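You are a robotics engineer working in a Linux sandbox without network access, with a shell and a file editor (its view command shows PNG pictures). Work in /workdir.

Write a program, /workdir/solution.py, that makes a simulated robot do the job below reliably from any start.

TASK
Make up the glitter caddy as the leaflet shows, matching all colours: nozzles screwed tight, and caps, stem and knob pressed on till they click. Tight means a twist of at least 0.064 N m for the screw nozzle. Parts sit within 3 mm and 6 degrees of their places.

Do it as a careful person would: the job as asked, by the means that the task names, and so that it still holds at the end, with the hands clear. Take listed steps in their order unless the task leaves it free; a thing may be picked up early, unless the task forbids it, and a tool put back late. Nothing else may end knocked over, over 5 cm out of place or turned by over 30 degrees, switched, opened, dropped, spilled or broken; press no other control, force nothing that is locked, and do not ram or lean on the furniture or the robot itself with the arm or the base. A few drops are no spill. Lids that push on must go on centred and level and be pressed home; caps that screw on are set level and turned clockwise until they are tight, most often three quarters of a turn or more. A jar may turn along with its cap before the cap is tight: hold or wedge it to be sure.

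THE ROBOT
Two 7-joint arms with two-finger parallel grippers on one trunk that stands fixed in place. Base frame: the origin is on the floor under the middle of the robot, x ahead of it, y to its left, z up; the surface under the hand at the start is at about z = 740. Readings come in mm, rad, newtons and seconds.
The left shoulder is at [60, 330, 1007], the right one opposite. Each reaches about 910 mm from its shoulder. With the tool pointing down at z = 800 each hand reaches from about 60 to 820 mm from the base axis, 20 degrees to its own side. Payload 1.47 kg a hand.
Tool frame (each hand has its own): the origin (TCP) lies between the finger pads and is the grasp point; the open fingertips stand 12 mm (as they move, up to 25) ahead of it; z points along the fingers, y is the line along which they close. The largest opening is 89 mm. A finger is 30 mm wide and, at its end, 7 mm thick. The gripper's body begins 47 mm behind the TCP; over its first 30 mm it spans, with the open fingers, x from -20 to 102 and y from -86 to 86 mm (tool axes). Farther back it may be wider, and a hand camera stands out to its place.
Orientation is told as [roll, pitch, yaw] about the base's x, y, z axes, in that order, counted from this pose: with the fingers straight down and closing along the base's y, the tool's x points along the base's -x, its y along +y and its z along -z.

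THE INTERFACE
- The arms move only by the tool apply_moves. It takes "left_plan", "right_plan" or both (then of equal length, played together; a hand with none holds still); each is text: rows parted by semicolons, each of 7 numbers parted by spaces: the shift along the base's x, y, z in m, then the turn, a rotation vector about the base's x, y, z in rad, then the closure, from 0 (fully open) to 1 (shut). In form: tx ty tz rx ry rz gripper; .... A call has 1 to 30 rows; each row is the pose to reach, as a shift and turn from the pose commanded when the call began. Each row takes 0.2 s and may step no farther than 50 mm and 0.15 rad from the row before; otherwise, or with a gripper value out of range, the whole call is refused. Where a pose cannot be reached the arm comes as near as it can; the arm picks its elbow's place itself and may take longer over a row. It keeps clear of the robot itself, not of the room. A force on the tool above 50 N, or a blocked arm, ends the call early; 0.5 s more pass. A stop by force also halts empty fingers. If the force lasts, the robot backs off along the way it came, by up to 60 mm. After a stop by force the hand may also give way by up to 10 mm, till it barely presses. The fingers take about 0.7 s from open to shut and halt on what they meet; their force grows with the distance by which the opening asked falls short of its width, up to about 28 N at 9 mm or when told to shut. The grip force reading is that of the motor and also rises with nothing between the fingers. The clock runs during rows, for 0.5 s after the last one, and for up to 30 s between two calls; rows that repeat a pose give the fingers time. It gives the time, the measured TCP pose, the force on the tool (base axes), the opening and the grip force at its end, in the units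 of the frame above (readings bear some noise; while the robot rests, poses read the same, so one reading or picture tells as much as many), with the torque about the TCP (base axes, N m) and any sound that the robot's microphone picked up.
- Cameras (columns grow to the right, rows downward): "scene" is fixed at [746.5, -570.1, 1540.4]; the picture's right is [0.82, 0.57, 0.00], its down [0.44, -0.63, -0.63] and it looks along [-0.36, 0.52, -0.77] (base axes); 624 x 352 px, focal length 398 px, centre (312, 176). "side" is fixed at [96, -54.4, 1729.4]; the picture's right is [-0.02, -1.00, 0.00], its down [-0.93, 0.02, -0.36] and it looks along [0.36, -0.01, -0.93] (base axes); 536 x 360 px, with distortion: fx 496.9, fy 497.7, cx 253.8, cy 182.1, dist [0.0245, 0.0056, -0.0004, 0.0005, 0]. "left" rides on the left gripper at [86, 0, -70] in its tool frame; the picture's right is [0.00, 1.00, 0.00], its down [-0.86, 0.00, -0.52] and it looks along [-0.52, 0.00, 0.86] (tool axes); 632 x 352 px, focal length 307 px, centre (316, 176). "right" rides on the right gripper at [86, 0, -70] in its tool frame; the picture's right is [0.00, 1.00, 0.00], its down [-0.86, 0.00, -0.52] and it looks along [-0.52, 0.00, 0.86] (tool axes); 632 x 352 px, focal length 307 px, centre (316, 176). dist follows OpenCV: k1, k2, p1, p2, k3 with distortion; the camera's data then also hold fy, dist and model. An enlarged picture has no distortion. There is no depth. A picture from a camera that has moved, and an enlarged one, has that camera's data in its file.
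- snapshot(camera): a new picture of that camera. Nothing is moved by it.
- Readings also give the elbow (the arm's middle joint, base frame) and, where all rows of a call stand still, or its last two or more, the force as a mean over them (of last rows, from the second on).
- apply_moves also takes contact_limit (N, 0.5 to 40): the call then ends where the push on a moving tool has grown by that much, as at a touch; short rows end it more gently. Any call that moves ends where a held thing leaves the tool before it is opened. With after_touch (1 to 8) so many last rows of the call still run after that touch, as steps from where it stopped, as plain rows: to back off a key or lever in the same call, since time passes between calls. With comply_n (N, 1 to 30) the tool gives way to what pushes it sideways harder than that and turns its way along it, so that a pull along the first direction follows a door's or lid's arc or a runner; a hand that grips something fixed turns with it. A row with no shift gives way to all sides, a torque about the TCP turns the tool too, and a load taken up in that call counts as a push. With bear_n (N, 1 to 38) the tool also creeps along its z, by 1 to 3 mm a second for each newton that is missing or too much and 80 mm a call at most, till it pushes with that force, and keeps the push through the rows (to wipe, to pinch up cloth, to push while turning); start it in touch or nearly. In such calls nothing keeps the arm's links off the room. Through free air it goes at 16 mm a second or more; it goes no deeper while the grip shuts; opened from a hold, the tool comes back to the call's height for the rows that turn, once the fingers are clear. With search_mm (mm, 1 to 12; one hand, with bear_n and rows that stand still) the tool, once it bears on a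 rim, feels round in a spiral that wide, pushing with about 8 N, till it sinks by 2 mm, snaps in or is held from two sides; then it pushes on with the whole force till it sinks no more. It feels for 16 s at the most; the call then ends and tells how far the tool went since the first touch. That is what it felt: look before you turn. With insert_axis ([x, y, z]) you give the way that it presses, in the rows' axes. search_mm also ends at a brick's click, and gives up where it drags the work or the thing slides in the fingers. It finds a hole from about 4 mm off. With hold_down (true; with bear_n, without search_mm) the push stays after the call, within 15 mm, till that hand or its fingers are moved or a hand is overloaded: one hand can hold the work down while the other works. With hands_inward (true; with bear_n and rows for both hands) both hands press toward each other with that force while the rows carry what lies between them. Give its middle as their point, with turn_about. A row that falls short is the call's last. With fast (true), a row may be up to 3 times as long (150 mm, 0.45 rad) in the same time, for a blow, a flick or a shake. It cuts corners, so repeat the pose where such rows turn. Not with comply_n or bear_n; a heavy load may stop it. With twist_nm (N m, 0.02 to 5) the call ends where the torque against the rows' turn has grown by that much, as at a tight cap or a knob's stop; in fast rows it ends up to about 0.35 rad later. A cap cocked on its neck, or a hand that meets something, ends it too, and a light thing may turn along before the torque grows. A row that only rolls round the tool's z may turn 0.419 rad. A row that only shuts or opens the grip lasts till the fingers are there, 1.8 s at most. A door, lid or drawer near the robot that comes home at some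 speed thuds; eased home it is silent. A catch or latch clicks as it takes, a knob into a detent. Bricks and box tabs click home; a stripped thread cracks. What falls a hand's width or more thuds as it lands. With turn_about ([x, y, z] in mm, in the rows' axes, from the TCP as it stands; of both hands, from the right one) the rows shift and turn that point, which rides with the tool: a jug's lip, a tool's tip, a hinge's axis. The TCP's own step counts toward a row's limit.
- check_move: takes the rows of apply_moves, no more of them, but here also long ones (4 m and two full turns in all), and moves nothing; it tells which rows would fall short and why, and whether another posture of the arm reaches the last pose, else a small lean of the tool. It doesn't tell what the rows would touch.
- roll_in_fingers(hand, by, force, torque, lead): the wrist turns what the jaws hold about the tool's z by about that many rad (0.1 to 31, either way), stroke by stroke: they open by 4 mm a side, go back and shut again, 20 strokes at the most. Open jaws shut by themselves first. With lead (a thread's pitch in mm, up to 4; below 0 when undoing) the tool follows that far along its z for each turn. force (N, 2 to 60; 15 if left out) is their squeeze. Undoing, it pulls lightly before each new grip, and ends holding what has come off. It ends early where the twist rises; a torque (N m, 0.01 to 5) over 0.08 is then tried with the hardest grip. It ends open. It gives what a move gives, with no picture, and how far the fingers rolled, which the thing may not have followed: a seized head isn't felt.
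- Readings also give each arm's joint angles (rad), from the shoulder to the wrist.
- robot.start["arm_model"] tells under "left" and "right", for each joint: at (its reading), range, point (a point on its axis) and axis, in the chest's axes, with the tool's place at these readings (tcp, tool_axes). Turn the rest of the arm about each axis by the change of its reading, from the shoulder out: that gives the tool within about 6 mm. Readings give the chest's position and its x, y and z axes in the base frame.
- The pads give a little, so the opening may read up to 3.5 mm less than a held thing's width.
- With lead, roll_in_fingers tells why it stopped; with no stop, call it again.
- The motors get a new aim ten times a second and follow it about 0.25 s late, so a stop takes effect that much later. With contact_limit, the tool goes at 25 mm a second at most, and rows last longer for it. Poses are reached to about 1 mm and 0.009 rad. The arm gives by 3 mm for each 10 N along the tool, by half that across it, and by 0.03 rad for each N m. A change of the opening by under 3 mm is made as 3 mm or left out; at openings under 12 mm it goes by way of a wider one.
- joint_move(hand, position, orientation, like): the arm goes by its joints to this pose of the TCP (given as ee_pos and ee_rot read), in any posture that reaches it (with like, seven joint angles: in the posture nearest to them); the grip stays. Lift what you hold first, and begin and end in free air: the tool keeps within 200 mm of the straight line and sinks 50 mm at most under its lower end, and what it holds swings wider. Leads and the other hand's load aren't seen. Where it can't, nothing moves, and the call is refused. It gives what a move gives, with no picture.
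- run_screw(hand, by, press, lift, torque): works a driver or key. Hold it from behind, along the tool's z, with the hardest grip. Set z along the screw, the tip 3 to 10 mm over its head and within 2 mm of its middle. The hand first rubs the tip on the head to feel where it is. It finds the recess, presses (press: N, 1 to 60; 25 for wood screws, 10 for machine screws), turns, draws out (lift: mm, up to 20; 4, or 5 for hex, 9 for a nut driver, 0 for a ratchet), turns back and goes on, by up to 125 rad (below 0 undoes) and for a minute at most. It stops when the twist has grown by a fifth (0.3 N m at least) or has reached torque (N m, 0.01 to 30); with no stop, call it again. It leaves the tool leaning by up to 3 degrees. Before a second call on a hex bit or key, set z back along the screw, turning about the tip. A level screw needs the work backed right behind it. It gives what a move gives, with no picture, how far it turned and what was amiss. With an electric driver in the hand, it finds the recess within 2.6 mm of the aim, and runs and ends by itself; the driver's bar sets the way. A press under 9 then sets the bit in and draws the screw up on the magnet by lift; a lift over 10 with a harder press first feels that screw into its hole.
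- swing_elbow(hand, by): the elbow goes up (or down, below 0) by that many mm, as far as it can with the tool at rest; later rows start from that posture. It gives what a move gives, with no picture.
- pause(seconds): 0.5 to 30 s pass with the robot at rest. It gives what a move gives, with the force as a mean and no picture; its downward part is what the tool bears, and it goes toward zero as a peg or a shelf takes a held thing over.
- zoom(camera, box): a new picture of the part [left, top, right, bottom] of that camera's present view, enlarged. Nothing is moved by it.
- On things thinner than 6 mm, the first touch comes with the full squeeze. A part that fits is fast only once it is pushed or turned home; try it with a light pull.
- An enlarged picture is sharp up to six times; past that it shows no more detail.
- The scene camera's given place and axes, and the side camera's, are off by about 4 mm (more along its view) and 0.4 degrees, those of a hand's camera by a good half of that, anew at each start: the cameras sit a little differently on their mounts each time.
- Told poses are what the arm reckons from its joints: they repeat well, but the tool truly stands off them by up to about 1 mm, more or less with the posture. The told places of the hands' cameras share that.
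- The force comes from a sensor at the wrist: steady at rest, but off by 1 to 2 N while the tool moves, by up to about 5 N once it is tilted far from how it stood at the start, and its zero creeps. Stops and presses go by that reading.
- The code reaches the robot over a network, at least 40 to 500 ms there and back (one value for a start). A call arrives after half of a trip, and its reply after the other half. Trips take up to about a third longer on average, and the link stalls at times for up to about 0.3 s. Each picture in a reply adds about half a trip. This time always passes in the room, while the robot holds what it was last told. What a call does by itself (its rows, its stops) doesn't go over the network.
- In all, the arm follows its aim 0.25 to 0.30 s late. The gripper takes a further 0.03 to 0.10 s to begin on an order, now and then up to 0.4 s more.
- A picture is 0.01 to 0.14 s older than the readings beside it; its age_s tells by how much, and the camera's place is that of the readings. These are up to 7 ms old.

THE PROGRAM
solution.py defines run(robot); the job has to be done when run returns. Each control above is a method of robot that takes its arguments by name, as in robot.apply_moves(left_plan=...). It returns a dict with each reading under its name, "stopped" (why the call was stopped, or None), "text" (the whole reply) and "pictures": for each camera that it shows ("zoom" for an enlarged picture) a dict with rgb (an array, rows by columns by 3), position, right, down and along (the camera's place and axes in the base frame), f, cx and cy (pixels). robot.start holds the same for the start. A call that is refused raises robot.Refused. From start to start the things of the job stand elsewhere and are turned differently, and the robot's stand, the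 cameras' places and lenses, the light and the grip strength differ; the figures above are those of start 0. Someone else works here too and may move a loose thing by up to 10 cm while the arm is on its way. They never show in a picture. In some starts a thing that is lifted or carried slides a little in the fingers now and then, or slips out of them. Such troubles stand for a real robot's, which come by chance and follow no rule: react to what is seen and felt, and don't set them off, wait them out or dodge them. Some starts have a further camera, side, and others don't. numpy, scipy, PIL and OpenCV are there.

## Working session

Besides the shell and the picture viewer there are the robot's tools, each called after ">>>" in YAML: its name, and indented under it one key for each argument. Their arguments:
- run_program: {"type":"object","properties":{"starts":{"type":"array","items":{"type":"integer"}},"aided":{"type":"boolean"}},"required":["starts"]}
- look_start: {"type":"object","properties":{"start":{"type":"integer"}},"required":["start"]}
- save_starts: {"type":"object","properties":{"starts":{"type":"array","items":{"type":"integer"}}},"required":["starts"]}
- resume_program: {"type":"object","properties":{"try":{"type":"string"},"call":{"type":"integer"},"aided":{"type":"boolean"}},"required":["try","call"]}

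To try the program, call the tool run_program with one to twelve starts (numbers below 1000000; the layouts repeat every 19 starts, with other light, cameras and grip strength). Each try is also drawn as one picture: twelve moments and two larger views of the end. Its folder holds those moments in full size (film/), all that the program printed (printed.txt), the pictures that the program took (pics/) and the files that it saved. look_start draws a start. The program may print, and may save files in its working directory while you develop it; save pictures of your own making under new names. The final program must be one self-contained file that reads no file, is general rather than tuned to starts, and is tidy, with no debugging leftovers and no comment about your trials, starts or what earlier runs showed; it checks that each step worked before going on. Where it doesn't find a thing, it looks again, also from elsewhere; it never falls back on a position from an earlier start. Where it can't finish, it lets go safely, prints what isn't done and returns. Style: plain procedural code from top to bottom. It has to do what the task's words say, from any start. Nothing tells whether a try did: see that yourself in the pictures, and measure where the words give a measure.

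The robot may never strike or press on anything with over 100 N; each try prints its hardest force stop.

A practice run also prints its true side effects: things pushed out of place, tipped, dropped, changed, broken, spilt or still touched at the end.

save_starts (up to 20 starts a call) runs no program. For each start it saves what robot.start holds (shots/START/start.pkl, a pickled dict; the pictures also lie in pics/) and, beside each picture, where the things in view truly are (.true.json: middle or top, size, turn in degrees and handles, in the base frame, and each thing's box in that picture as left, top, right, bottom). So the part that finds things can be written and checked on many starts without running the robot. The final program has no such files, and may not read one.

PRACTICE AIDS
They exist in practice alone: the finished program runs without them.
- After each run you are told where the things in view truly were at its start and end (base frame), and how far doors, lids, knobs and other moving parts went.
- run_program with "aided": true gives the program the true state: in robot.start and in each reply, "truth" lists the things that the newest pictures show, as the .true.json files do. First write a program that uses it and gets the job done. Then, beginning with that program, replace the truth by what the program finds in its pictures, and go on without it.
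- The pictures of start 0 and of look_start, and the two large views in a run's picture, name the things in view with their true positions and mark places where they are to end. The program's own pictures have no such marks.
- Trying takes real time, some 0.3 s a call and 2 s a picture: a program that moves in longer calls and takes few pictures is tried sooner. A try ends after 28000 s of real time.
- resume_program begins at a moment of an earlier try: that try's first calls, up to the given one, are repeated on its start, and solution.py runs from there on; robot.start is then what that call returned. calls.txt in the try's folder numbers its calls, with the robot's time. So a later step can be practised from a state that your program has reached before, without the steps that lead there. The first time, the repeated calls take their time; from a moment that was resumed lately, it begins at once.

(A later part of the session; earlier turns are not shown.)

```bash
cd /workdir; cat src/e_caddy.py src/h_look.py
```

```text
# ---------------------------------------------------------------- colours and outlines

def pixel_grid(view):
    return np.stack(np.meshgrid(*map(np.arange, view['rgb'].shape[1::-1])), -1)


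def on_mat(points, margin=0.):
    return (np.abs(points[..., :2] - W['mat'][:2]) < MAT_HALF + margin).all(-1)


def hues(view):
    """For each pixel, log(red / green) and log(blue / green), counted from those of the mat."""
    logs = log_rgb(view, 1.)
    ratios = logs[..., ::2] - logs[..., 1:2]
    if view['hand'] not in W['tint']:
        W['tint'][view['hand']] = np.median(ratios[on_mat(at_height(view, pixel_grid(view), MAT_Z))], axis=0)
    return ratios - W['tint'][view['hand']]


def likeness(view):
    """For each colour, a picture that runs from -1 (surely not it) to 1; 'any' stands for all of them."""
    if 'likeness' in view:
        return view['likeness']
    a, b = cv2.split(hues(view))
    a = np.where(view['rgb'][..., 0] > 244, np.maximum(a, -.1 - .45 * b), a)
    pale = .83 * b - .55 * a
    around = cv2.medianBlur(np.clip(pale[::4, ::4] * 400 + 100, 0, 255).astype(np.uint8), 41)
    around = (cv2.resize(around, pale.shape[::-1]).astype(np.float32) - 100) / 400
    pale -= np.clip(around + .09, .15, .23)
    some = np.max([.95 * a + .3 * b - .15, .3 * a + .95 * b - .14, -.93 * a - .37 * b - .18,
                   np.minimum(-b - 1.3 * a - .26, -b - .14), -b - .5, pale], axis=0)
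    hue, depth = np.degrees(np.arctan2(b - .19, a + .23)), np.hypot(b - .19, a + .23)
    light = view['rgb'].max(2) / np.median(view['rgb'].max(2))
    maps = {'any': some / .05, 'white': np.min([pale / .04, (.2 - depth) / .04, (light - .55) / .25], axis=0)}
    for colour, (middle, spread, least, most) in HUES.items():
        maps[colour] = np.min([some / .05, (spread - np.abs(wrap(hue - middle))) / 5,
                               (depth - least) / .06, (most - depth) / .06], axis=0)
    maps['wood'] = np.minimum((-a - b - .07) / .03, -some / .05)
    view['likeness'] = {name: np.clip(values, -1, 1).astype(np.float32) for name, values in maps.items()}
    return view['likeness']


def circle(centre, radius, axis=UP, count=32):
    angles = np.arange(count)[:, None] * 2 * np.pi / count
    first, second = across(axis)
    return centre + radius * (np.cos(angles) * first + np.sin(angles) * second)


def pieces_of(kind, base, axis, grown=0.):
    """Sets of points whose convex hulls make up a part."""
    shape = SHAPES[kind]
    rings = base + shape[:, :1, None] * axis + (shape[:, 1:, None] + grown) * circle(STILL, 1, axis)
    rings[0] -= grown * axis
    rings[-1] += grown * axis
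    steps = np.flatnonzero(np.diff(shape[:, 0]) == 0) + 1
    return [piece.reshape(-1, 3) for piece in np.split(rings, steps)]


def paint(view, pieces, window=None):
    """The share of each pixel that some convex bodies cover."""
    left, top, right, bottom = window or (0, 0, *view['rgb'].shape[1::-1])
    canvas = np.zeros((3 * (bottom - top), 3 * (right - left)), np.uint8)
    for points in pieces:
        pixels = 3 * np.clip(project(view, points) - (left, top), -2000, 2000) + 1
        cv2.fillConvexPoly(canvas, cv2.convexHull((pixels * 8).round().astype(np.int32)), 255, cv2.LINE_8, 3)
    return cv2.resize(canvas, (right - left, bottom - top), interpolation=cv2.INTER_AREA) / np.float32(255)


def finger_pieces(view):
    p, R = view['tool']
    corners = hand_corners(p, R, view['opening']).reshape(2, -1, 8, 3)[:, :3].reshape(-1, 8, 3)
    return [box + 2 * unit(box - box.mean(0)) for box in corners]


def covered(view, things):
    """The pixels behind the fingers or some things."""
    pieces = finger_pieces(view) + view['load']
    for thing in things:
        pieces += pieces_of(thing['kind'], thing['base'], thing['axis'], 1.5)
    return paint(view, pieces) > 0


# ---------------------------------------------------------------- the caddy

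def cup(colour, caddy=None):
    """The middle of a cup's floor; the caddy is given by x, y and the bearing of its red cup."""
    x, y, yaw = W['caddy'] if caddy is None else caddy
    return np.array([x, y, FLOOR_Z]) + RING_R * heading(yaw + 60 * CUPS.index(colour))


def seat(kind, colour, caddy=None):
    """Where the base of a part belongs."""
    caddy = W['caddy'] if caddy is None else caddy
    return np.r_[cup(colour, caddy)[:2] if colour in CUPS else caddy[:2], SEAT_Z[kind]]


def put_caddy(caddy):
    W['caddy'] = np.array(caddy, float)
    for thing in W['fitted'].values():
        thing['base'] = np.r_[seat(thing['kind'], thing['colour'])[:2], thing['base'][2]]


def rough_caddy(view):
    """The caddy's pose that best explains the coloured rings in a picture, and how well (up to 1)."""
    plane = at_height(view, (316, 176), RIM_Z) + square(220, 2)
    radii = np.hypot(*np.mgrid[-18:19:2, -18:19:2])
    ring = ((radii > BORE_R) & (radii < CUP_R)).astype(np.float32)
    fills = {colour: cv2.filter2D(sample(np.maximum(likeness(view)[colour], 0), project(view, plane)), -1, ring / ring.sum())
             for colour in CUPS if colour != 'white'}
    found = []
    for yaw in range(0, 360, 3):
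        score = sum(np.roll(fill, -(cup(colour, (0, 0, yaw))[:2] / 2).round().astype(int), (0, 1))
                    for colour, fill in fills.items()) / len(fills)
        found.append((score.max(), (*plane[np.unravel_index(score.argmax(), score.shape)][:2], yaw)))
    return max(found)[::-1]


def caddy_rings(caddy):
    """Points on the edges of the cups' rims and of the hub, and the way that the edges run."""
    rings = [(cup(colour, caddy) + UP * (RIM_Z - FLOOR_Z), radius) for colour in CUPS for radius in (CUP_R, BORE_R)]
    rings += [(np.r_[caddy[:2], HUB_Z], radius) for radius in (HUB_R, HOLE_R)]
    return np.vstack([circle(*ring) for ring in rings]), np.tile(np.cross(UP, circle(STILL, 1)), (len(rings), 1))


def edges_near(view, points, tangents, reach, hidden):
    """The edges next to some points in a picture: where they are, their normals and their weights."""
    pixels = project(view, points)
    along = unit(project(view, points + .1 * tangents) - pixels)
    normals, steps = along[:, ::-1] * [1, -1], np.arange(-reach, reach + .1, .5)
    lines = pixels[:, None] + normals[:, None] * steps[:, None]
    image = np.sqrt(view['rgb'] / np.float32(255))
    profiles = sum(sample(image, lines + k * along[:, None]) for k in (-1, 0, 1)) / 3
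    slopes = np.linalg.norm(gaussian_filter1d(profiles, 1.5, axis=1, order=1, mode='nearest'), axis=2)
    peak = np.argmax((slopes * np.exp(-.5 * (steps / reach) ** 2))[:, 1:-1], axis=1) + 1
    before, top, after = (slopes[np.arange(len(peak)), peak + k] for k in (-1, 0, 1))
    offsets = steps[peak] + np.clip((before - after) / np.minimum(before - 2 * top + after, -1e-9), -2, 2) / 4
    free = sample(hidden.astype(np.float32), lines + along[:, None], 1).max(1) == 0
    return pixels + normals * offsets[:, None], normals, np.minimum(top / .012, 1) * free


def misfit(view, points, edges):
    found, normals, weights = edges
    return ((project(view, points) - found) * normals).sum(1) * weights


def sharpness(view, points, tangents, shifts, hidden):
    """For some shifts of the points, how well they lie on edges."""
    pixels = project(view, points + shifts[:, None])
    normals = unit(project(view, points + .1 * tangents) - project(view, points))[:, ::-1] * [1, -1]
    image = cv2.GaussianBlur(np.sqrt(view['rgb'] / np.float32(255)), (0, 0), 1)
    slopes = np.linalg.norm(sample(image, pixels + normals) - sample(image, pixels - normals), axis=2)
    return (np.minimum(slopes, .15) * (sample(hidden.astype(np.float32), pixels, 1) == 0)).mean(1)


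def square(reach, step):
    steps = np.arange(-reach, reach + .01, step)
    return np.stack(np.meshgrid(steps, steps, 0., indexing='ij'), -1)[:, :, 0]


def fit_caddy(view):
    """The caddy's pose in a picture, and the edges that it rests on."""
    caddy, score = rough_caddy(view)
    if score < .4:
        raise Trouble('the caddy is not in the picture')
    sight = view['place'] - np.r_[caddy[:2], RIM_Z]
    scale = view['f'] / norm(sight)
    hidden = covered(view, [dict(thing, base=seat(*key, caddy)) for key, thing in W['fitted'].items()])
    shifts = np.vstack([square(6, 1).reshape(-1, 3) + nearer * sight for nearer in np.arange(-.04, .05, .02)])
    yaws = caddy[2] + np.arange(-5, 6)
    scores = np.array([sharpness(view, *(a[::3] for a in caddy_rings((*caddy[:2], yaw))), shifts, hidden) for yaw in yaws])
    turned, shifted = np.unravel_index(scores.argmax(), scores.shape)
    caddy, lift = np.r_[caddy[:2] + shifts[shifted, :2], yaws[turned]], shifts[shifted, 2]
    for reach in (1.8, 1.5, 1.3, 1.3):
        points, tangents = caddy_rings(caddy)
        edges = edges_near(view, points + lift * UP, tangents, reach * scale, hidden)
        fit = least_squares(lambda x: misfit(view, caddy_rings(x[:3])[0] + x[3] * UP, edges),
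                            np.r_[caddy, lift], loss='cauchy', f_scale=.2 * reach * scale)
        caddy, lift = fit.x[:3], fit.x[3]
    strong = edges[2] > .3
    if strong.sum() < 80 or (np.abs(fit.fun[strong]) < .3 * scale).mean() < .55:
        raise Trouble('the caddy cannot be made out')
    return caddy, edges


def solve_mount(fits):
    """How a camera sits on its hand, from (picture, caddy, edges); also how far the pictures then disagree."""
    def residuals(x):
        points, slack = caddy_rings(x[7:10])[0], x[10:].reshape(-1, 3)
        seen = [misfit(corrected(view, x[:7]), points + off, edges) for (view, _, edges), off in zip(fits, slack)]
        return np.concatenate(seen + [x[:3] / 2, x[3:6] / .004, x[6:7] / .01, slack.ravel() / .4])

    x = least_squares(residuals, np.r_[np.zeros(7), fits[0][1], np.zeros(3 * len(fits))], x_scale='jac').x
    return x[:7], x[7:10], x[10:].reshape(-1, 3)
# ---------------------------------------------------------------- looking

ALL_ROUND = np.arange(0, 360, 30)


def look(point, distance, zoom, hands=HANDS, azimuths=ALL_ROUND, tilts=(31, 15, 0, -15)):
    """A picture of a point, from the best place that a hand can get to."""
    for hand, p, R in viewpoints(point, distance, hands, azimuths, tilts)[:3]:
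        try:
            travel(hand, p, R, settle=2)
            return picture_of(hand, point, zoom)
        except Trouble as trouble:
            print(f'could not get to a viewpoint: {trouble}')
    raise Trouble('there is no place to look from')


def overview(shift=0., azimuths=(0, 180)):
    """Pictures that cover the mat and the table round it."""
    views = []
    for row, y in enumerate((270, 0, -270)):
        for x in (-165, 0, 165)[::(-1) ** row]:
            for distance, choices in ((430, azimuths), (360, ALL_ROUND)):
                try:
                    point = W['mat'] + [x + shift * np.sign(x), y + shift * np.sign(y), 0]
                    views.append(look(point, distance, distance / 215, HANDS, choices, (31, 20, 10, 0, -10)))
                    break
                except Trouble:
                    continue
    return views


def find_caddy(hand):
    """Find the caddy afresh, from high above."""
    for y in (0, 120, -120):
        caddy, score = rough_caddy(look(W['mat'] + [30, y, 0], 430, 1.6, [hand]))
        if score > .4:
            return put_caddy(caddy)
    raise Trouble('the caddy is not to be found')


def calibrate(hand):
    """Find how a camera sits on its hand, from pictures of the caddy from all sides."""
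    for _ in range(3):
        find_caddy(hand)
        centre, views = np.r_[W['caddy'][:2], RIM_Z], []
        for az, distance in ((-120, 240), (-60, 380), (0, 240), (60, 380), (120, 240)):
            try:
                view = look(centre, distance, distance / 150, [hand], outward(hand, centre) + az + np.array([0, -15, 15]))
                views.append((view, *fit_caddy(view)))
            except Trouble:
                continue
        if len(views) >= 4:
            mount, caddy, slack = solve_mount(views)
            if np.abs(slack).max() < 1.3:
                W['mount'][hand] = mount
                return put_caddy(caddy)
    raise Trouble(f'the {hand} camera cannot be calibrated')


def get_bearings():
    """Find the mat, the leaflet and the caddy, free the arms and calibrate their cameras."""
    pictures = W['robot'].start['pictures']
    views = [camera(pictures[name]) for name in ('left', 'right', 'scene')]
    W['mat'] = find_mat(views)[0]
    W['wall'], W['board'] = W['mat'][1] - WALL_GAP, find_board(views)
    here = pose('right')[0]
    by_joints('right', here, frame(0), posture('right', here, frame(0)))
    for hand in HANDS[::-1]:
        calibrate(hand)
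```

```bash
cd /workdir; cat src/f_find.py src/g_fit.py
```

```text
# ---------------------------------------------------------------- making out the parts

def length_of(kind):
    return SHAPES[kind][-1, 0]


def middle_of(thing):
    return thing['base'] + length_of(thing['kind']) / 2 * thing['axis']


def standing(thing):
    return thing['axis'][2] > .9


def ground(points):
    """The height of the mat, the table or the leaflet's face under some points."""
    foot, axes = W['board']
    face = foot[2] - (points - foot)[..., :2] @ axes[:2, 2] / axes[2, 2]
    face = np.where(np.abs((points - foot) @ axes[:, 0]) < BOARD_HALF, face - 4, 0)
    return np.where(on_mat(points), MAT_Z, np.clip(face, TABLE_Z, TABLE_Z + 35))


def direction(az, elevation):
    return heading(az) * np.cos(np.radians(elevation)) + UP * np.sin(np.radians(elevation))


def underside(kind, axis):
    """The line along a part's lowest side, counted from its middle."""
    shape = SHAPES[kind]
    outline = np.linspace(shape[:-1], shape[1:], 9).reshape(-1, 2)
    return (outline[:, :1] - shape[-1, 0] / 2) * axis + outline[:, 1:] * unit(axis * axis[2] - UP)


def resting(thing, middle, axis):
    """The same part, resting on the ground with this axis and with its middle above a point."""
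    belly = underside(thing['kind'], axis)
    z = (ground(np.r_[middle[:2], 0] + belly) - belly[:, 2]).max()
    return dict(thing, base=np.r_[middle[:2], z] - length_of(thing['kind']) / 2 * axis, axis=axis)


def under_pixel(view, thing, pixel, axis):
    """The same part, resting with its middle on a pixel's ray."""
    for _ in range(2):
        thing = resting(thing, at_height(view, pixel, middle_of(thing)[2]), axis)
    return thing


def postures(kind):
    """The axes with which a part may rest: standing, lying, tipped over onto its tip, or leaning."""
    return [UP] + [direction(az, elevation) for elevation in ELEVATIONS[kind] for az in range(0, 360, 15) if kind != 'knob']


def shrunk(view, factor):
    """A picture at a smaller scale."""
    rgb = cv2.resize(view['rgb'], None, fx=factor, fy=factor, interpolation=cv2.INTER_AREA)
    kept = {key: value for key, value in view.items() if key not in ('likeness', 'free')}
    return dict(kept, rgb=rgb, f=view['f'] * factor, centre=(view['centre'] + .5) * factor - .5)


def on_leaflet(view):
    """The pixels that show the leaflet's face or its stand."""
    foot, axes = W['board']
    rays, eye = ray(view, pixel_grid(view)) @ axes, (view['place'] - foot) @ axes
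    face = eye + rays * eye[2] / np.maximum(-rays[..., 2:], 1e-3)
    below = (at_height(view, pixel_grid(view), TABLE_Z) - foot) @ axes
    return np.any([(np.abs(at[..., 0]) < BOARD_HALF + 6) & (at[..., 1] > -3) & (at[..., 1] < BOARD_LENGTH)
                   for at in (face, below)], axis=0)


def caddy_pieces():
    """Convex bodies that hold the caddy and all that is in it."""
    rounds = [(W['caddy'][:2], DISC_R, FLOOR_Z)] + [(cup(colour)[:2], CUP_R, RIM_Z) for colour in CUPS]
    pieces = [np.vstack([circle(np.r_[xy, z], radius + 2) for z in (MAT_Z, top + 1)]) for xy, radius, top in rounds]
    for thing in W['fitted'].values():
        pieces += pieces_of(thing['kind'], thing['base'], thing['axis'], 3)
    return pieces


def free_pixels(view):
    """1 where a loose part may show in a picture, else 0."""
    if 'free' not in view:
        on_table = at_height(view, pixel_grid(view), TABLE_Z)[..., 0] > W['mat'][0] - MAT_HALF[0] - FRONT_GAP
        hidden = paint(view, caddy_pieces() + finger_pieces(view) + view['load']) > 0
        view['free'] = np.float32(on_table & ~hidden & ~on_leaflet(view))
    return view['free']


def closed(view, image, width):
    """A map with its gaps of up to some mm filled in."""
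    size = 2 * int(width / 2 * view['f'] / (view['place'][2] - MAT_Z)) + 1
    return cv2.morphologyEx(image, cv2.MORPH_CLOSE, cv2.getStructuringElement(cv2.MORPH_ELLIPSE, (size, size)))


def evidence(view, thing):
    """How much each pixel speaks for a part, up to 1: one layer for each of its zones."""
    maps, colour = likeness(view), thing['colour']
    key = colour, thing['kind'] == 'bottle'
    if key not in maps:
        own = np.maximum(maps[colour], .45 * maps['any'] - .15)
        if colour in ('red', 'pink'):
            own = np.max([own, .7 * maps['red'], .7 * maps['pink']], axis=0)
        if colour == 'white':
            own = np.maximum(own, -.35) - np.max([np.maximum(maps[other], 0) for other in HUES], axis=0)
        layers = [own]
        if thing['kind'] == 'bottle':            # glitter is speckled with white, and a label looks like wood
            own = closed(view, own, 1 if colour == 'white' else 5)
            body = own if colour == 'white' else np.maximum(own, .65 * maps['white'] + .15)
            layers = [np.maximum(own, body - .3), np.maximum(body, 0), np.minimum(body, 0), 1.3 * closed(view, maps['white'], 10)]
        maps[key] = np.dstack(layers)
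    return maps[key] * free_pixels(view)[..., None]


def zones(view, thing, window):
    """Where a part shows in a window: a bottle as shoulder, body and neck, any other as a whole."""
    pieces = pieces_of(thing['kind'], thing['base'], thing['axis'])
    whole = paint(view, pieces, window)
    if thing['kind'] != 'bottle':
        return whole[..., None]
    upper, neck = paint(view, [pieces[0][64:], pieces[1]], window), paint(view, pieces[1:], window)
    return np.dstack([upper - neck, whole - upper, (whole - upper) * (.25 if standing(thing) else 1), neck])


def window_of(view, point, reach):
    """The pixels within some mm of a point."""
    half = reach * view['f'] / max((point - view['place']) @ view['axes'][:, 2], 50)
    middle = np.clip(project(view, point), -3000, 3000)
    return tuple(np.r_[middle - half, middle + half].astype(int))


def cut(image, window):
    """A window of a picture, with zeros beyond its edges."""
    left, top, right, bottom = window
    part = cv2.warpAffine(image, np.float32([[1, 0, -left], [0, 1, -top]]), (right - left, bottom - top))
    return part.reshape(part.shape[:2] + image.shape[2:])


def silhouette(view, thing, window, grown=0.):
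    return paint(view, pieces_of(thing['kind'], thing['base'], thing['axis'], grown), window)


def support(views, thing):
    """The area (mm2) that speaks for a part in some pictures, and its share of the area in sight."""
    total = np.zeros(3)
    for view in views:
        window = window_of(view, middle_of(thing), length_of(thing['kind']) / 2 + 22)
        free = cut(free_pixels(view), window)
        if free.any():
            body, seen = zones(view, thing, window), cut(evidence(view, thing), window)
            around = silhouette(view, thing, window, 6) - silhouette(view, thing, window, 3)
            area = ((middle_of(thing) - view['place']) @ view['axes'][:, 2] / view['f']) ** 2
            whole = silhouette(view, thing, window)
            total += [((body * seen).sum() - (around * np.maximum(seen[..., 0], 0)).sum()) * area,
                      (whole * free).sum() * area, (whole * free).sum() / max(whole.sum(), 1)]
    return total[0] / max(total[2], 1), total[0] / max(total[1], 50)


def guesses(view, thing):
    """Poses of a part that fit the patches of its colour in a picture: standing and not, for each patch."""
    seen = evidence(view, thing)
    patches = cv2.morphologyEx(np.uint8(seen[..., 0] > .65), cv2.MORPH_CLOSE, np.ones((5, 5)))
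    _, _, stats, centres = cv2.connectedComponentsWithStats(patches)
    found = []
    for pixel, area in zip(centres[1:], stats[1:, 4]):
        spot = at_height(view, pixel, MAT_Z + 10)
        if area * (norm(spot - view['place']) / view['f']) ** 2 < 60 or not on_mat(spot, 190):
            continue
        reach, tries = length_of(thing['kind']) / 2 + 15, []
        small, large = window_of(view, spot, reach), window_of(view, spot, reach + 24)
        around = cut(seen, large)
        for axis in postures(thing['kind']):
            guess = under_pixel(view, dict(thing, base=spot, axis=axis), pixel, axis)
            _, score, _, at = cv2.minMaxLoc(cv2.matchTemplate(around, zones(view, guess, small), cv2.TM_CCORR))
            tries.append((score, guess, pixel + at + large[:2] - small[:2]))
        for _, guess, at in tries[:1] + sorted(tries[1:], key=lambda item: item[0])[-1:]:
            found.append(under_pixel(view, guess, at, guess['axis']))
    return found


def make_out(views, wanted):
    """The parts in some pictures. The best supported guess goes first and takes its pixels from the rest."""
    queue = [(np.inf, guess) for thing in wanted for view in views for guess in guesses(view, thing)]
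    found = []
    while queue:
        queue.sort(key=lambda item: item[0])
        guess = queue.pop()[1]
        area, share = support(views, guess)
        if area < 70 or share < .25:
            continue
        if queue and area * share < queue[-1][0]:
            queue.append((area * share, guess))
            continue
        found.append(dict(guess, share=share))
        queue = [item for item in queue if name_of(item[1]) != name_of(guess) and not clash(item[1], guess)]
        for view in views:
            view['free'] = free_pixels(view) * (silhouette(view, guess, None, 2) == 0)
    return found


def name_of(thing):
    return f"{thing['colour']} {thing['kind']}"


def clash(one, other):
    return gap(*(balls_of(t['kind'], t['base'], t['axis']) for t in (one, other))) < -7


def find_block(views):
    """The middle of the top of the wooden block on the mat, or None."""
    plane = np.r_[W['mat'][:2], BLOCK_Z] + square(MAT_HALF[1], 2)
    total, count = np.zeros((2, *plane.shape[:2]))
    for view in views:
        pixels = project(view, plane)
        total += sample(likeness(view)['wood'] * free_pixels(view), pixels)
        count += sample(free_pixels(view), pixels)
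    wood = np.where(on_mat(plane, -8), total / np.maximum(count, 1), -.3)
    score = cv2.blur(wood, (25, 25)) - cv2.blur(wood, (35, 35))
    best = np.unravel_index(score.argmax(), score.shape)
    return plane[best] if score[best] > .35 else None
# ---------------------------------------------------------------- fitting a part's pose

def at_scale(view, point, pixels_per_mm):
    return shrunk(view, min(pixels_per_mm * norm(point - view['place']) / view['f'], 1))


def agreement(views, thing):
    """The area (mm2) that speaks for a part, summed over some pictures."""
    total = 0.
    for view in views:
        window = window_of(view, middle_of(thing), length_of(thing['kind']) / 2 + 12)
        area = (norm(middle_of(thing) - view['place']) / view['f']) ** 2
        total += (zones(view, thing, window) * cut(evidence(view, thing), window)).sum() * area
    return total


def climb(score, start, steps, halvings=3):
    """The best values near a start, found one at a time in ever smaller steps, and their score."""
    best, top = np.array(start, float), score(start)
    for scale in .5 ** np.arange(halvings + 1):
        for _ in range(12):
            tried = [(score(best + step), best + step) for step in scale * np.vstack([steps, -steps])]
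            value, values = max(tried, key=lambda item: item[0])
            if value <= top:
                break
            top, best = value, values
    return best, top


def by_colour(views, thing):
    """The resting pose near a guess that best covers the part's colour."""
    def posed(x):
        return resting(thing, x, UP if standing(thing) else direction(x[2], x[3]))

    def score(x):
        return agreement(views, posed(x))

    swivel = 170 / length_of(thing['kind'])
    steps = np.diag([1.6, 1.6, swivel, swivel])[:2 if standing(thing) else 4]
    fits = [climb(score, [*middle_of(thing)[:2], bearing(thing['axis']), elevation], steps)
            for elevation in ELEVATIONS[thing['kind']][:1 if standing(thing) else 2]]
    return posed(max(fits, key=lambda fit: fit[1])[0])


def by_rings(views, thing):
    """A standing part, shifted so that the rings round its top lie on edges in some pictures."""
    rings = [circle(thing['base'] + height * UP, radius) for height, radius in TOP_RINGS[thing['kind']]]
    points, tangents = np.vstack(rings), np.tile(np.cross(UP, circle(STILL, 1)), (len(rings), 1))
    hidden = [covered(view, []) for view in views]
    shifts = square(4, .4).reshape(-1, 3)
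    shift = shifts[np.argmax(sum(sharpness(view, points, tangents, shifts, mask) for view, mask in zip(views, hidden)))]
    for _ in range(2):
        edges = [edges_near(view, points + shift, tangents, .9 * view['f'] / norm(points[0] - view['place']), mask)
                 for view, mask in zip(views, hidden)]
        shift[:2] = least_squares(lambda x: np.concatenate([misfit(view, points + [*x, 0], found) for view, found in zip(views, edges)]),
                                  shift[:2], loss='cauchy').x
    return dict(thing, base=thing['base'] + shift)


def refit(views, thing):
    """A part's pose in some close pictures, or None if it is not about where it was."""
    centre = middle_of(thing)
    coarse, fine = ([at_scale(view, centre, scale) for view in views] for scale in (1.5, 3))
    near = [guess for view in coarse for guess in guesses(view, thing) if norm(middle_of(guess) - centre) < 25]
    best = {}
    for guess in sorted([thing] + near, key=lambda guess: agreement(coarse, guess)):
        best[standing(guess)] = guess
    found = max((by_colour(fine, guess) for guess in best.values()), key=lambda guess: agreement(fine, guess))
    found['shares'] = [support([view], found)[1] for view in fine]
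    return by_rings(views, found) if standing(found) and found['kind'] in TOP_RINGS else found
```

```bash
cd /workdir; ls; ls dev; cat dev/lib.py dev/e15.py dev/xx.py; cat dev/par.sh
```

```text
dev
mont.py
pics
runs
shots
solution.py
src
start0
v
arms.py
base0.py
cal1.py
cal2.py
e1.py
e10.py
e11.py
e12.py
e13.py
e14.py
e15.py
e2.py
e3.py
e4.py
e5.py
e6.py
e7.py
e8.py
e9.py
fit0.py
k.py
kin0.py
lib.py
mount0.npy
mounts.pkl
ortho.py
par.sh
showlog.py
t1.py
t10.py
t11.py
t12.py
t13.py
t14.py
t15.py
t16.py
t17.py
t2.py
t3.py
t4.py
t5.py
t6.py
t7.py
t8.py
t9.py
x0.py
xx.py
import glob,sys,pickle,json,numpy as np
sys.path.insert(0,'/workdir'); from mont import mont
np.set_printoptions(precision=2,suppress=True,linewidth=220)
for f in sorted(glob.glob('/workdir/src/*.py')): exec(compile(open(f).read(),f,'exec'))
def start_of(s): return pickle.load(open(f'/workdir/shots/{s}/start.pkl','rb'))
def truth_of(s):
    out={}
    for f in glob.glob(f'/workdir/shots/{s}/pics/*.true.json'):
        for t in json.load(open(f))['things']: out[(t['name'],tuple(t['centre']))]=t
    return list(out.values())
class Fake:
    Refused=RuntimeError
    def __init__(s,st): s.start=st
def data(s):
    f=sorted(glob.glob(f'/workdir/runs/*_start{s}/log.pkl'))[-1]; D=pickle.load(open(f,'rb')); begin(Fake(D['start'])); W['mat']=D['mat']; W['wall']=D['mat'][1]-681; W['board']=D['board']; [v.setdefault('load',[]) for v in D['log']]; return D
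SETS=[19,20,21,22,23,24,25,26,27,28,29,31,33,34,35,36,37]
KIND={'glitter bottle':'bottle','screw nozzle':'nozzle','nozzle cap':'cap'}
def prepared(s):
    D=data(s); M=pickle.load(open('/workdir/dev/mounts.pkl','rb'))
    for h in HANDS:
        V=[v for v in D['log'] if v['name']=='cal' and v['hand']==h]
        if len(V)>1: hues(V[1])
    for h in HANDS:
        V=[v for v in D['log'] if v['name']=='cal' and v['hand']==h]
        if (s,h) not in M and len(V)>0:
            V=V+[v for v in D['log'][4:5] if v['hand']==h]; M[s,h]=solve_mount([(v,*fit_caddy(v)) for v in V])[0]
    D['log']=[corrected(v,M.get((s,v['hand']),np.zeros(7))) for v in D['log']]
    W['caddy']=fit_caddy([v for v in D['log'] if v['name']=='cal'][0])[0]
    return D
def outline(im,v,t,col=(0,255,0),k=1):
    vv=dict(v,f=v['f']*k,centre=(v['centre']+.5)*k-.5,rgb=im)
    m=(silhouette(vv,t,None)>.5).astype(np.uint8); c,_=cv2.findContours(m,cv2.RETR_EXTERNAL,cv2.CHAIN_APPROX_NONE); cv2.drawContours(im,c,-1,col,1)
    u=project(vv,middle_of(t))
    if abs(u).max()<3000: cv2.putText(im,t['colour'][:2]+t['kind'][0].upper(),(int(u[0]+12*k),int(u[1]-12*k)),0,.45,(255,0,0),1)
CSETS=[38,39,40,44,45,49,51,53,55,56]
def close(s):
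    D=pickle.load(open(sorted(glob.glob(f'/workdir/runs/*_start{s}/close.pkl'))[-1],'rb')); begin(Fake(D['start'])); W.update(D['W']); return D
def true_of(v,t,d=14):
    nm={'bottle':'glitter bottle','nozzle':'screw nozzle','cap':'nozzle cap'}.get(t['kind'],t['kind'])
    c=[x for x in v['truth'] if nm in x['name'] and norm(middle_of(t)-x['centre'])<d]
    return c[0] if c else None
import pickle
LOG=[]
def keep(v,**k): LOG.append(dict({a:b for a,b in v.items() if a not in('likeness','free')},truth=W['now'].get('truth'),**k))
def run(robot):
    try: run2(robot)
    except Trouble as e: print('TROUBLE',e)
    pickle.dump(dict(log=LOG,W={k:v for k,v in W.items() if k not in('robot','now')},start={k:v for k,v in robot.start.items() if k!='pictures'}),open('close.pkl','wb'))
    print(W['now']['time_s'])
def run2(robot):
    begin(robot); get_bearings(); V=overview(); [keep(v,name='tile') for v in V]
    W['mat']=find_mat(V)[0]; W['board']=find_board(V); W['block']=find_block(V)
    wanted=[dict(kind=k,colour=c) for k in ('bottle','nozzle','cap') for c in COLOURS]+[dict(kind='knob',colour='pink')]
    W['things']=sum((make_out(V,[w for w in wanted if w['kind'] in ks]) for ks in (('bottle','knob'),('nozzle',),('cap',))),[])
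    print(len(V),len(W['things']),W['now']['time_s'])
    W['things'].append(dict(kind='stem',colour='wood',base=W['block']-11*UP,axis=UP))
    for t in sorted(W['things'],key=lambda t:t['base'][1]):
        P=middle_of(t) if t['kind']!='stem' else t['base']+UP*95; z=2.5 if t['kind'] in('bottle','stem') else 3.5
        try:
            v=look(P,200,z,tilts=(0,15,-15,31)); keep(v,name='a',thing=t); az=az_tilt(v['tool'][1])[0]
            v=look(P,140,z*.7,[v['hand']],az+np.array([60,-60,90,-90,30,-30]),(0,15,31,-15)); keep(v,name='b',thing=t)
            if t['kind']=='stem': v=look(t['base']+UP*60,230,1.8,tilts=(-35,-25)); keep(v,name='side',thing=t)
        except Trouble as e: print(name_of(t),P.round(),e)
import pickle
np.set_printoptions(precision=2,suppress=True,linewidth=200)
LOG=[]
def resume(robot,mount=None):
    robot.start['arm_model']=ARMS; begin(robot)
def sh(h,tag=''):
    r=W['now']; print(tag,r['time_s'],r[h+'_ee_pos'],'F',r[h+'_contact_force'],'T',r[h+'_ft_torque'],'w',r[h+'_width'],'q',r[h+'_joint angles'],[l[:200] for l in r['text'].split('\n') if not l.startswith(('left_','right_','chest','time_s','left joints','right joints'))],flush=True)
def xzoom(h,P,k,name):
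    p,R=pose(h); d=R.T@(np.array(P)-p)-LENS; z=d@SIGHT; u=316+307.3*d[1]/z; v=176+307.3*(d@[-.856,0,-.517])/z; w,hh=316/k,176/k
    u=np.clip(u,w,632-w); v=np.clip(v,hh,352-hh)
    r=call('zoom',camera=h,box=[float(u-w),float(v-hh),float(u+w),float(v+hh)]); c=r['pictures']['zoom']; c.update(name=name,hand=h,tool=pose(h),width=W['now'][h+'_width'],truth=r.get('truth')); LOG.append(c); dump(); return c
def dump(): pickle.dump(LOG,open('log.pkl','wb'))
#!/bin/bash
# usage: par.sh script ; runs on all sets in two processes
export OMP_NUM_THREADS=1 OPENBLAS_NUM_THREADS=1
f=$1; shift
A=${A:-"19 20 21 22 23 24 25 26 27"}; B=${B:-"28 29 31 33 34 35 36 37"}
python $f $A > /tmp/pa.txt 2>&1 & python $f $B > /tmp/pb.txt 2>&1; wait; cat /tmp/pa.txt /tmp/pb.txt
```

```bash
cd /workdir; for f in dev/e9.py dev/e10.py dev/e11.py dev/e12.py dev/e13.py; do echo "#### $f"; cat $f; done
```

```text
#### dev/e9.py
Z=np.zeros(3)
def tr(r): 
    return [(t['centre'],t['yaw'],t['tilt']) for t in r.get('truth',[]) if abs(t['centre'][0]-539)<12 and abs(t['centre'][1]+44)<12 or 'caddy' in t['name']]
def sh2(h,tag):
    r=S['now']; p,R=pose(h); print(tag,p,'F',r[h+'_contact_force'],'T',R.T@r[h+'_ft_torque'],'w',r[h+'_width'],(r['stopped'] or '')[:30],tr(r))
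def run(robot):
    begin(robot); h='left'; S['arms']=ARMS; S['grip'][h]=1
    p,R=pose(h)
    d=unit([540-60,-45-330,0])
    F=11
    rows(h,[(Z,Z,1)]*3,bear_n=F); sh2(h,'bear')
    for t in range(7):
        p,R=pose(h)
        w=np.cross(UP,d)*np.radians(.8)
        r=rows(h,[(d*.3,w,1)]*3,bear_n=F,turn_about=[0,0,768-p[2]]); sh2(h,'tilt')
        if -np.dot(r[h+'_contact_force'],d)>7: break
    for tw in (.07,.08,.09,.1,.11,.12,.14,.16):
        p,R=pose(h); a=R[:,2]
        r=rows(h,[(Z,a*.04*i,1) for i in range(1,9)],bear_n=F,twist_nm=tw); sh2(h,f'tw{tw}')
        r=rows(h,[(Z,Z,1)]*3,bear_n=F); sh2(h,f'   ')
    dump()
#### dev/e10.py
Z=np.zeros(3)
def tr(r): 
    return [(t['centre'],t['yaw'],t['tilt']) for t in r.get('truth',[]) if abs(t['centre'][0]-539)<30 and abs(t['centre'][1]+44)<30]
def run(robot):
    begin(robot); h='left'; S['arms']=ARMS; S['grip'][h]=1
    off=-2.2 if 'truth' in robot.start else 3.5
    p,R=pose(h); d=np.array([np.cos(np.radians(100)),np.sin(np.radians(100)),0]); N=np.array([539.2,-44.5,820.6])
    go(h,p+off*d,R); go(h,p+off*d+[0,0,-17],R,step=1,contact_limit=3); sh(h,'down'); print(tr(S['now']))
    zoom(h,N+[0,0,10],3,'on neck')
    go(h,here(h)[0],g=cl(30),hold=2); sh(h,'open'); zoom(h,N+[0,0,10],3,'released'); print(tr(S['now']))
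    up(h,60); R=frame(120); go(h,N+[0,0,90],R); go(h,N+[0,0,45],R,hold=2); zoom(h,N+[0,0,0],2.5,'above'); print(tr(S['now']))
    go(h,N+[0,0,27.5],R,hold=1); go(h,N+[0,0,27.5],R,g=1); sh(h,'grip'); zoom(h,N+[0,0,-8],2.2,'grip')
    r=rows(h,[(Z,Z,1)]*3,bear_n=10); sh(h,'bear')
    r=rows(h,[(Z,[0,0,-.4*i],1) for i in range(1,12)],bear_n=10,twist_nm=.06); sh(h,f'turn'); print(tr(r))
    zoom(h,N+[0,0,-8],2.2,f'turn')
    dump()
#### dev/e11.py
def run(robot):
    resume(robot); h='left'; W['opening'][h]=0; W['wall']=-690
    play(h,[([0,0,3],STILL,0),([0,0,3],STILL,34)]); nudge(h,UP*80)
    def view(P,az,tilt,dist,k,name):
        p,R=aim(np.array(P,float),az,dist,tilt); s=strain(h,p,R); print(name,az,tilt,p,s,posture(h,p,R))
        if s<np.inf:
            try: travel(h,p,R,89,2); xzoom(h,P,k,name); sh(h)
            except Trouble as e: print(e)
    view([540,-46,815],50,-30,170,3,'nozzle')
    view([540,-46,815],-130,-30,170,3,'nozzle')
    for az,tilt in ((50,-40),(-120,-30),(0,20)): view([356,32,830],az,tilt,220,1.7,'stem')
    for az,tilt in ((50,-35),(-100,-30),(-30,25)): view([322,187,757],az,tilt,200,5,'knob')
    for az,tilt in ((40,30),(-100,0)): view([418,-129,753],az,tilt,200,5,'cap')
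    view([492,-17,778],0,30,230,1.6,'caddy')
    h='right'
    for az,tilt in ((-40,30),(-90,-20),(100,10)): view([639,-142,761],az,tilt,230,2.5,'lean')
    park('right'); sh(h)
#### dev/e12.py
def tr(P,d=25): 
    return [(t['name'],t['centre'],t['tilt']) for t in W['now'].get('truth',[]) if norm(np.array(t['centre'][:2])-P[:2])<d]
def press(h,top,az):
    nudge(h,UP*45); set_fingers(h,0); R=frame(az); travel(h,top+UP*(24.4+12),R,0); xzoom(h,top,3,'before press')
    nudge(h,-UP*25,2,contact_limit=3); sh(h,'touch'); W['clicks']=0
    d=-UP-heading(outward(h,top))*.35
    for k in range(12):
        nudge(h,d*3); sh(h,f'p{k}')
        if W['clicks'] or reading(h,'contact_force')[2]>42: break
    xzoom(h,top,3,'pressed'); print(tr(top))
    nudge(h,d*2); sh(h,'more'); k+=1.7
    nudge(h,-d*3*k); sh(h,'back'); nudge(h,UP*30); W['clicks']=0; sh(h,'up')
def run(robot):
    resume(robot); h='left'; W['wall']=-690
    base=np.array([410.5,-134.9,753.5]); a=np.array([.788,.615,0])
    R=frame(218); travel(h,base+7*a+UP*(24.3-6+30),R,32); nudge(h,-UP*30,3,contact_limit=3); sh(h,'down'); print(set_fingers(h,0))
    inb=pose(h)[1].T@(base-pose(h)[0]); xzoom(h,base,3.5,'gripped')
    base=np.array([400,130,753.5]); a=heading(60); R=frame(240)
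    travel(h,base-R@inb+UP*10,R); nudge(h,-UP*14,2,contact_limit=2); sh(h,'laid'); set_fingers(h,30); nudge(h,UP*40)
    R=frame(240,60); A=base+6*a+UP*(-7.5+1.5); p=A-R@[-15,0,24.6]
    travel(h,p+UP*30,R,30,2); xzoom(h,base+10*a,4,'pre'); print(tr(base))
    nudge(h,-UP*30,3,contact_limit=3); sh(h,'down'); print(set_fingers(h,0)); inb=pose(h)[1].T@(base-pose(h)[0]); print(inb)
    top=np.array([540.5,-44.8,841.5]); R=frame(50,-30)
    travel(h,top+UP*6-R@inb,R,settle=2); xzoom(h,top+UP*5,3,'over'); print(tr(top))
    nudge(h,-UP*28,1.5,contact_limit=2); sh(h,'on'); print('base z',pose(h)[0]+R@inb); xzoom(h,top-UP*5,3,'on')
    set_fingers(h,27); xzoom(h,top-UP*5,3,'released'); print(tr(top))
    press(h,top+UP*6,0)
    p,R=aim(top-UP*10,50,170,-30); travel(h,p,R,89,2); xzoom(h,top-UP*10,3,'done'); print(tr(top))
    S0=np.array([345.5,29.5,746]); R=frame(0)
    travel(h,S0+UP*125+UP*30,R,34,2); xzoom(h,S0+UP*100,2,'stem'); nudge(h,-UP*47,5,contact_limit=3); print(set_fingers(h,0)); sh(h,'stem gripped'); xzoom(h,S0+UP*60,1.6,'stem gripped')
    for k in range(3): nudge(h,UP*6); sh(h,'lift')
    nudge(h,UP*20,contact_limit=20); sh(h,'lift'); xzoom(h,S0+UP*60,2,'lifted')
    H=np.array([492.7,-17.5,776]); travel(h,H+UP*(108+12),R,settle=2,floor=965); xzoom(h,H,4,'over hub')
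    nudge(h,-UP*26,1.5,contact_limit=3); sh(h,'stem down'); xzoom(h,H,4,'in hub')
    d=-UP-heading(outward(h,H))*.35
    for k in range(4): nudge(h,d*2.5); sh(h,f's{k}')
    xzoom(h,H,4,'pushed')
#### dev/e13.py
def tr(P,d=25): 
    return [(t['name'],t['centre'],t['tilt']) for t in W['now'].get('truth',[]) if norm(np.array(t['centre'][:2])-P[:2])<d]
def press(h,top,az):
    nudge(h,UP*45); set_fingers(h,0); R=frame(az); travel(h,top+UP*(24.4+12),R,0); xzoom(h,top,3,'before press')
    nudge(h,-UP*25,2,contact_limit=3); sh(h,'touch'); W['clicks']=0
    d=-UP-heading(outward(h,top))*.35
    for k in range(12):
        nudge(h,d*3); sh(h,f'p{k}')
        if W['clicks'] or reading(h,'contact_force')[2]>42: break
    xzoom(h,top,3,'pressed'); print(tr(top))
    nudge(h,d*2); sh(h,'more'); k+=1.7
    nudge(h,-d*3*k); sh(h,'back'); nudge(h,UP*30); W['clicks']=0; sh(h,'up')
def run(robot):
    resume(robot); h='left'; W['wall']=-690; W['opening'][h]=0; W['parked']['right']=True
    H=np.array([492.7,-17.5,776])
    glide(h,H+UP*95,frame(0)); sh(h,'centred'); nudge(h,-UP*12,1,contact_limit=3); sh(h,'down'); xzoom(h,H,4,'down')
    set_fingers(h,26); sh(h,'open'); xzoom(h,H+UP*60,1.5,'released')
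    press(h,H+UP*111,0)
    K=np.array([318.3,187.3,746]); R=frame(0)
    travel(h,K+UP*60,R,46,2,floor=910); xzoom(h,K+UP*10,3,'knob'); nudge(h,-UP*(60-24-3),5,contact_limit=3); print(set_fingers(h,0)); sh(h,'knob gripped')
    travel(h,H+UP*(110+27+8),R,settle=2,floor=910); xzoom(h,H+UP*110,3,'over peg')
    nudge(h,-UP*22,1,contact_limit=3); sh(h,'knob down'); xzoom(h,H+UP*110,3,'knob down')
    set_fingers(h,42); xzoom(h,H+UP*110,3,'released')
    press(h,H+UP*124,0)
    p,R=aim(H+UP*105,50,190,-40); travel(h,p,R,89,2,floor=930); xzoom(h,H+UP*105,3,'done')
```

View /workdir/start0/pics/000_scene.png

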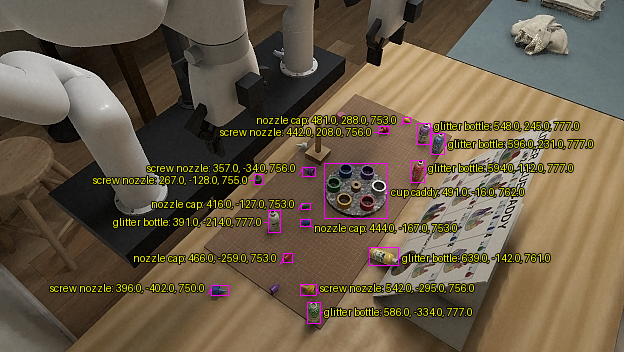

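```bash
cd /workdir; ls runs | tr '\n' ' '; echo; cat dev/e7.py dev/e8.py | head -70; for d in runs/00[5-9]* runs/01[0-2]*; do echo "## $d $(wc -l < $d/printed.txt)"; done
```

```text
002_start2 003_start0 004_start0 005_start1 005_start11 005_start12 005_start17 006_start0 007_start0 008_start0 009_start0 010_start0 011_start0 012_start0 013_start0 014_start0 015_start0 016_start0 017_start0 018_start0 019_start0 020_start0 021_start0 022_start19 022_start20 022_start21 022_start22 022_start23 022_start24 022_start25 022_start26 022_start27 022_start28 023_start29 023_start30 023_start31 023_start32 023_start33 023_start34 023_start35 023_start36 023_start37 024_start38 024_start39 024_start40 024_start41 024_start44 024_start45 024_start47 024_start49 024_start51 024_start53 024_start55 024_start56 
Z=np.zeros(3)
def tr(r): 
    return [(t['centre'],t['yaw'],t['tilt']) for t in r.get('truth',[]) if abs(t['centre'][0]-539)<5 and abs(t['centre'][1]+44)<6]
def run(robot):
    begin(robot); h='left'; S['arms']=ARMS; S['grip'][h]=1
    stop=False; z=844.5; F=10
    for stroke in range(4):
        rows(h,[([0,0,.6*F],Z,1),([0,0,.6*F+4],Z,cl(28))]+[([0,0,.6*F+4],[0,0,.4*i],cl(28)) for i in range(1,13)]); sh(h,'back')
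        S['cmd']=None; go(h,[538.9,-43.6,z],frame(120)); go(h,[538.9,-43.6,z],g=1); sh(h,'regrip'); F=15
        for k in range(6):
            r=rows(h,[(Z,[0,0,-.1*i],1) for i in range(1,9)],bear_n=F,twist_nm=.07); sh(h,f'turn{stroke}.{k}')
            print('    ',tr(r))
            if r['stopped']: stop=True; break
        z-=1.1
        if stop: break
    for k in range(8):
        r=rows(h,[(Z,[0,0,-.05],1)]*3,bear_n=F); sh(h,f'more{k}'); print('    ',tr(r))
    zoom(h,[539,-44,815],2.2,'end')
    dump()
Z=np.zeros(3)
def tr(r): 
    return [(t['centre'],t['yaw'],t['tilt']) for t in r.get('truth',[]) if abs(t['centre'][0]-539)<5 and abs(t['centre'][1]+44)<6]
def run(robot):
    begin(robot); h='left'; S['arms']=ARMS; S['grip'][h]=1
    stop=False; z=841.5; F=15
    for stroke in range(2):
        rows(h,[([0,0,.6*F],Z,1),([0,0,.6*F+4],Z,cl(28))]+[([0,0,.6*F+4],[0,0,.4*i],cl(28)) for i in range(1,13)]); sh(h,'back')
        S['cmd']=None; go(h,[538.9,-43.6,z],frame(120)); go(h,[538.9,-43.6,z],g=1); sh(h,'regrip'); F=15
        for k in range(6):
            r=rows(h,[(Z,[0,0,-.2*i],1) for i in range(1,5)],bear_n=F,twist_nm=.07); sh(h,f'turn{stroke}.{k}')
            print('    ',tr(r))
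            if r['stopped']: stop=True; break
        z-=.5
        if stop: break
    for k in range(4):
        r=rows(h,[(Z,[0,0,-.05],1)]*3,bear_n=F); sh(h,f'more{k}'); print('    ',tr(r))
    zoom(h,[539,-44,815],2.2,'end')
    dump()
## runs/005_start1 11
## runs/005_start11 11
## runs/005_start12 11
## runs/005_start17 11
## runs/006_start0 23
## runs/007_start0 7
## runs/008_start0 20
## runs/009_start0 72
## runs/010_start0 20
## runs/011_start0 51
## runs/012_start0 28
```

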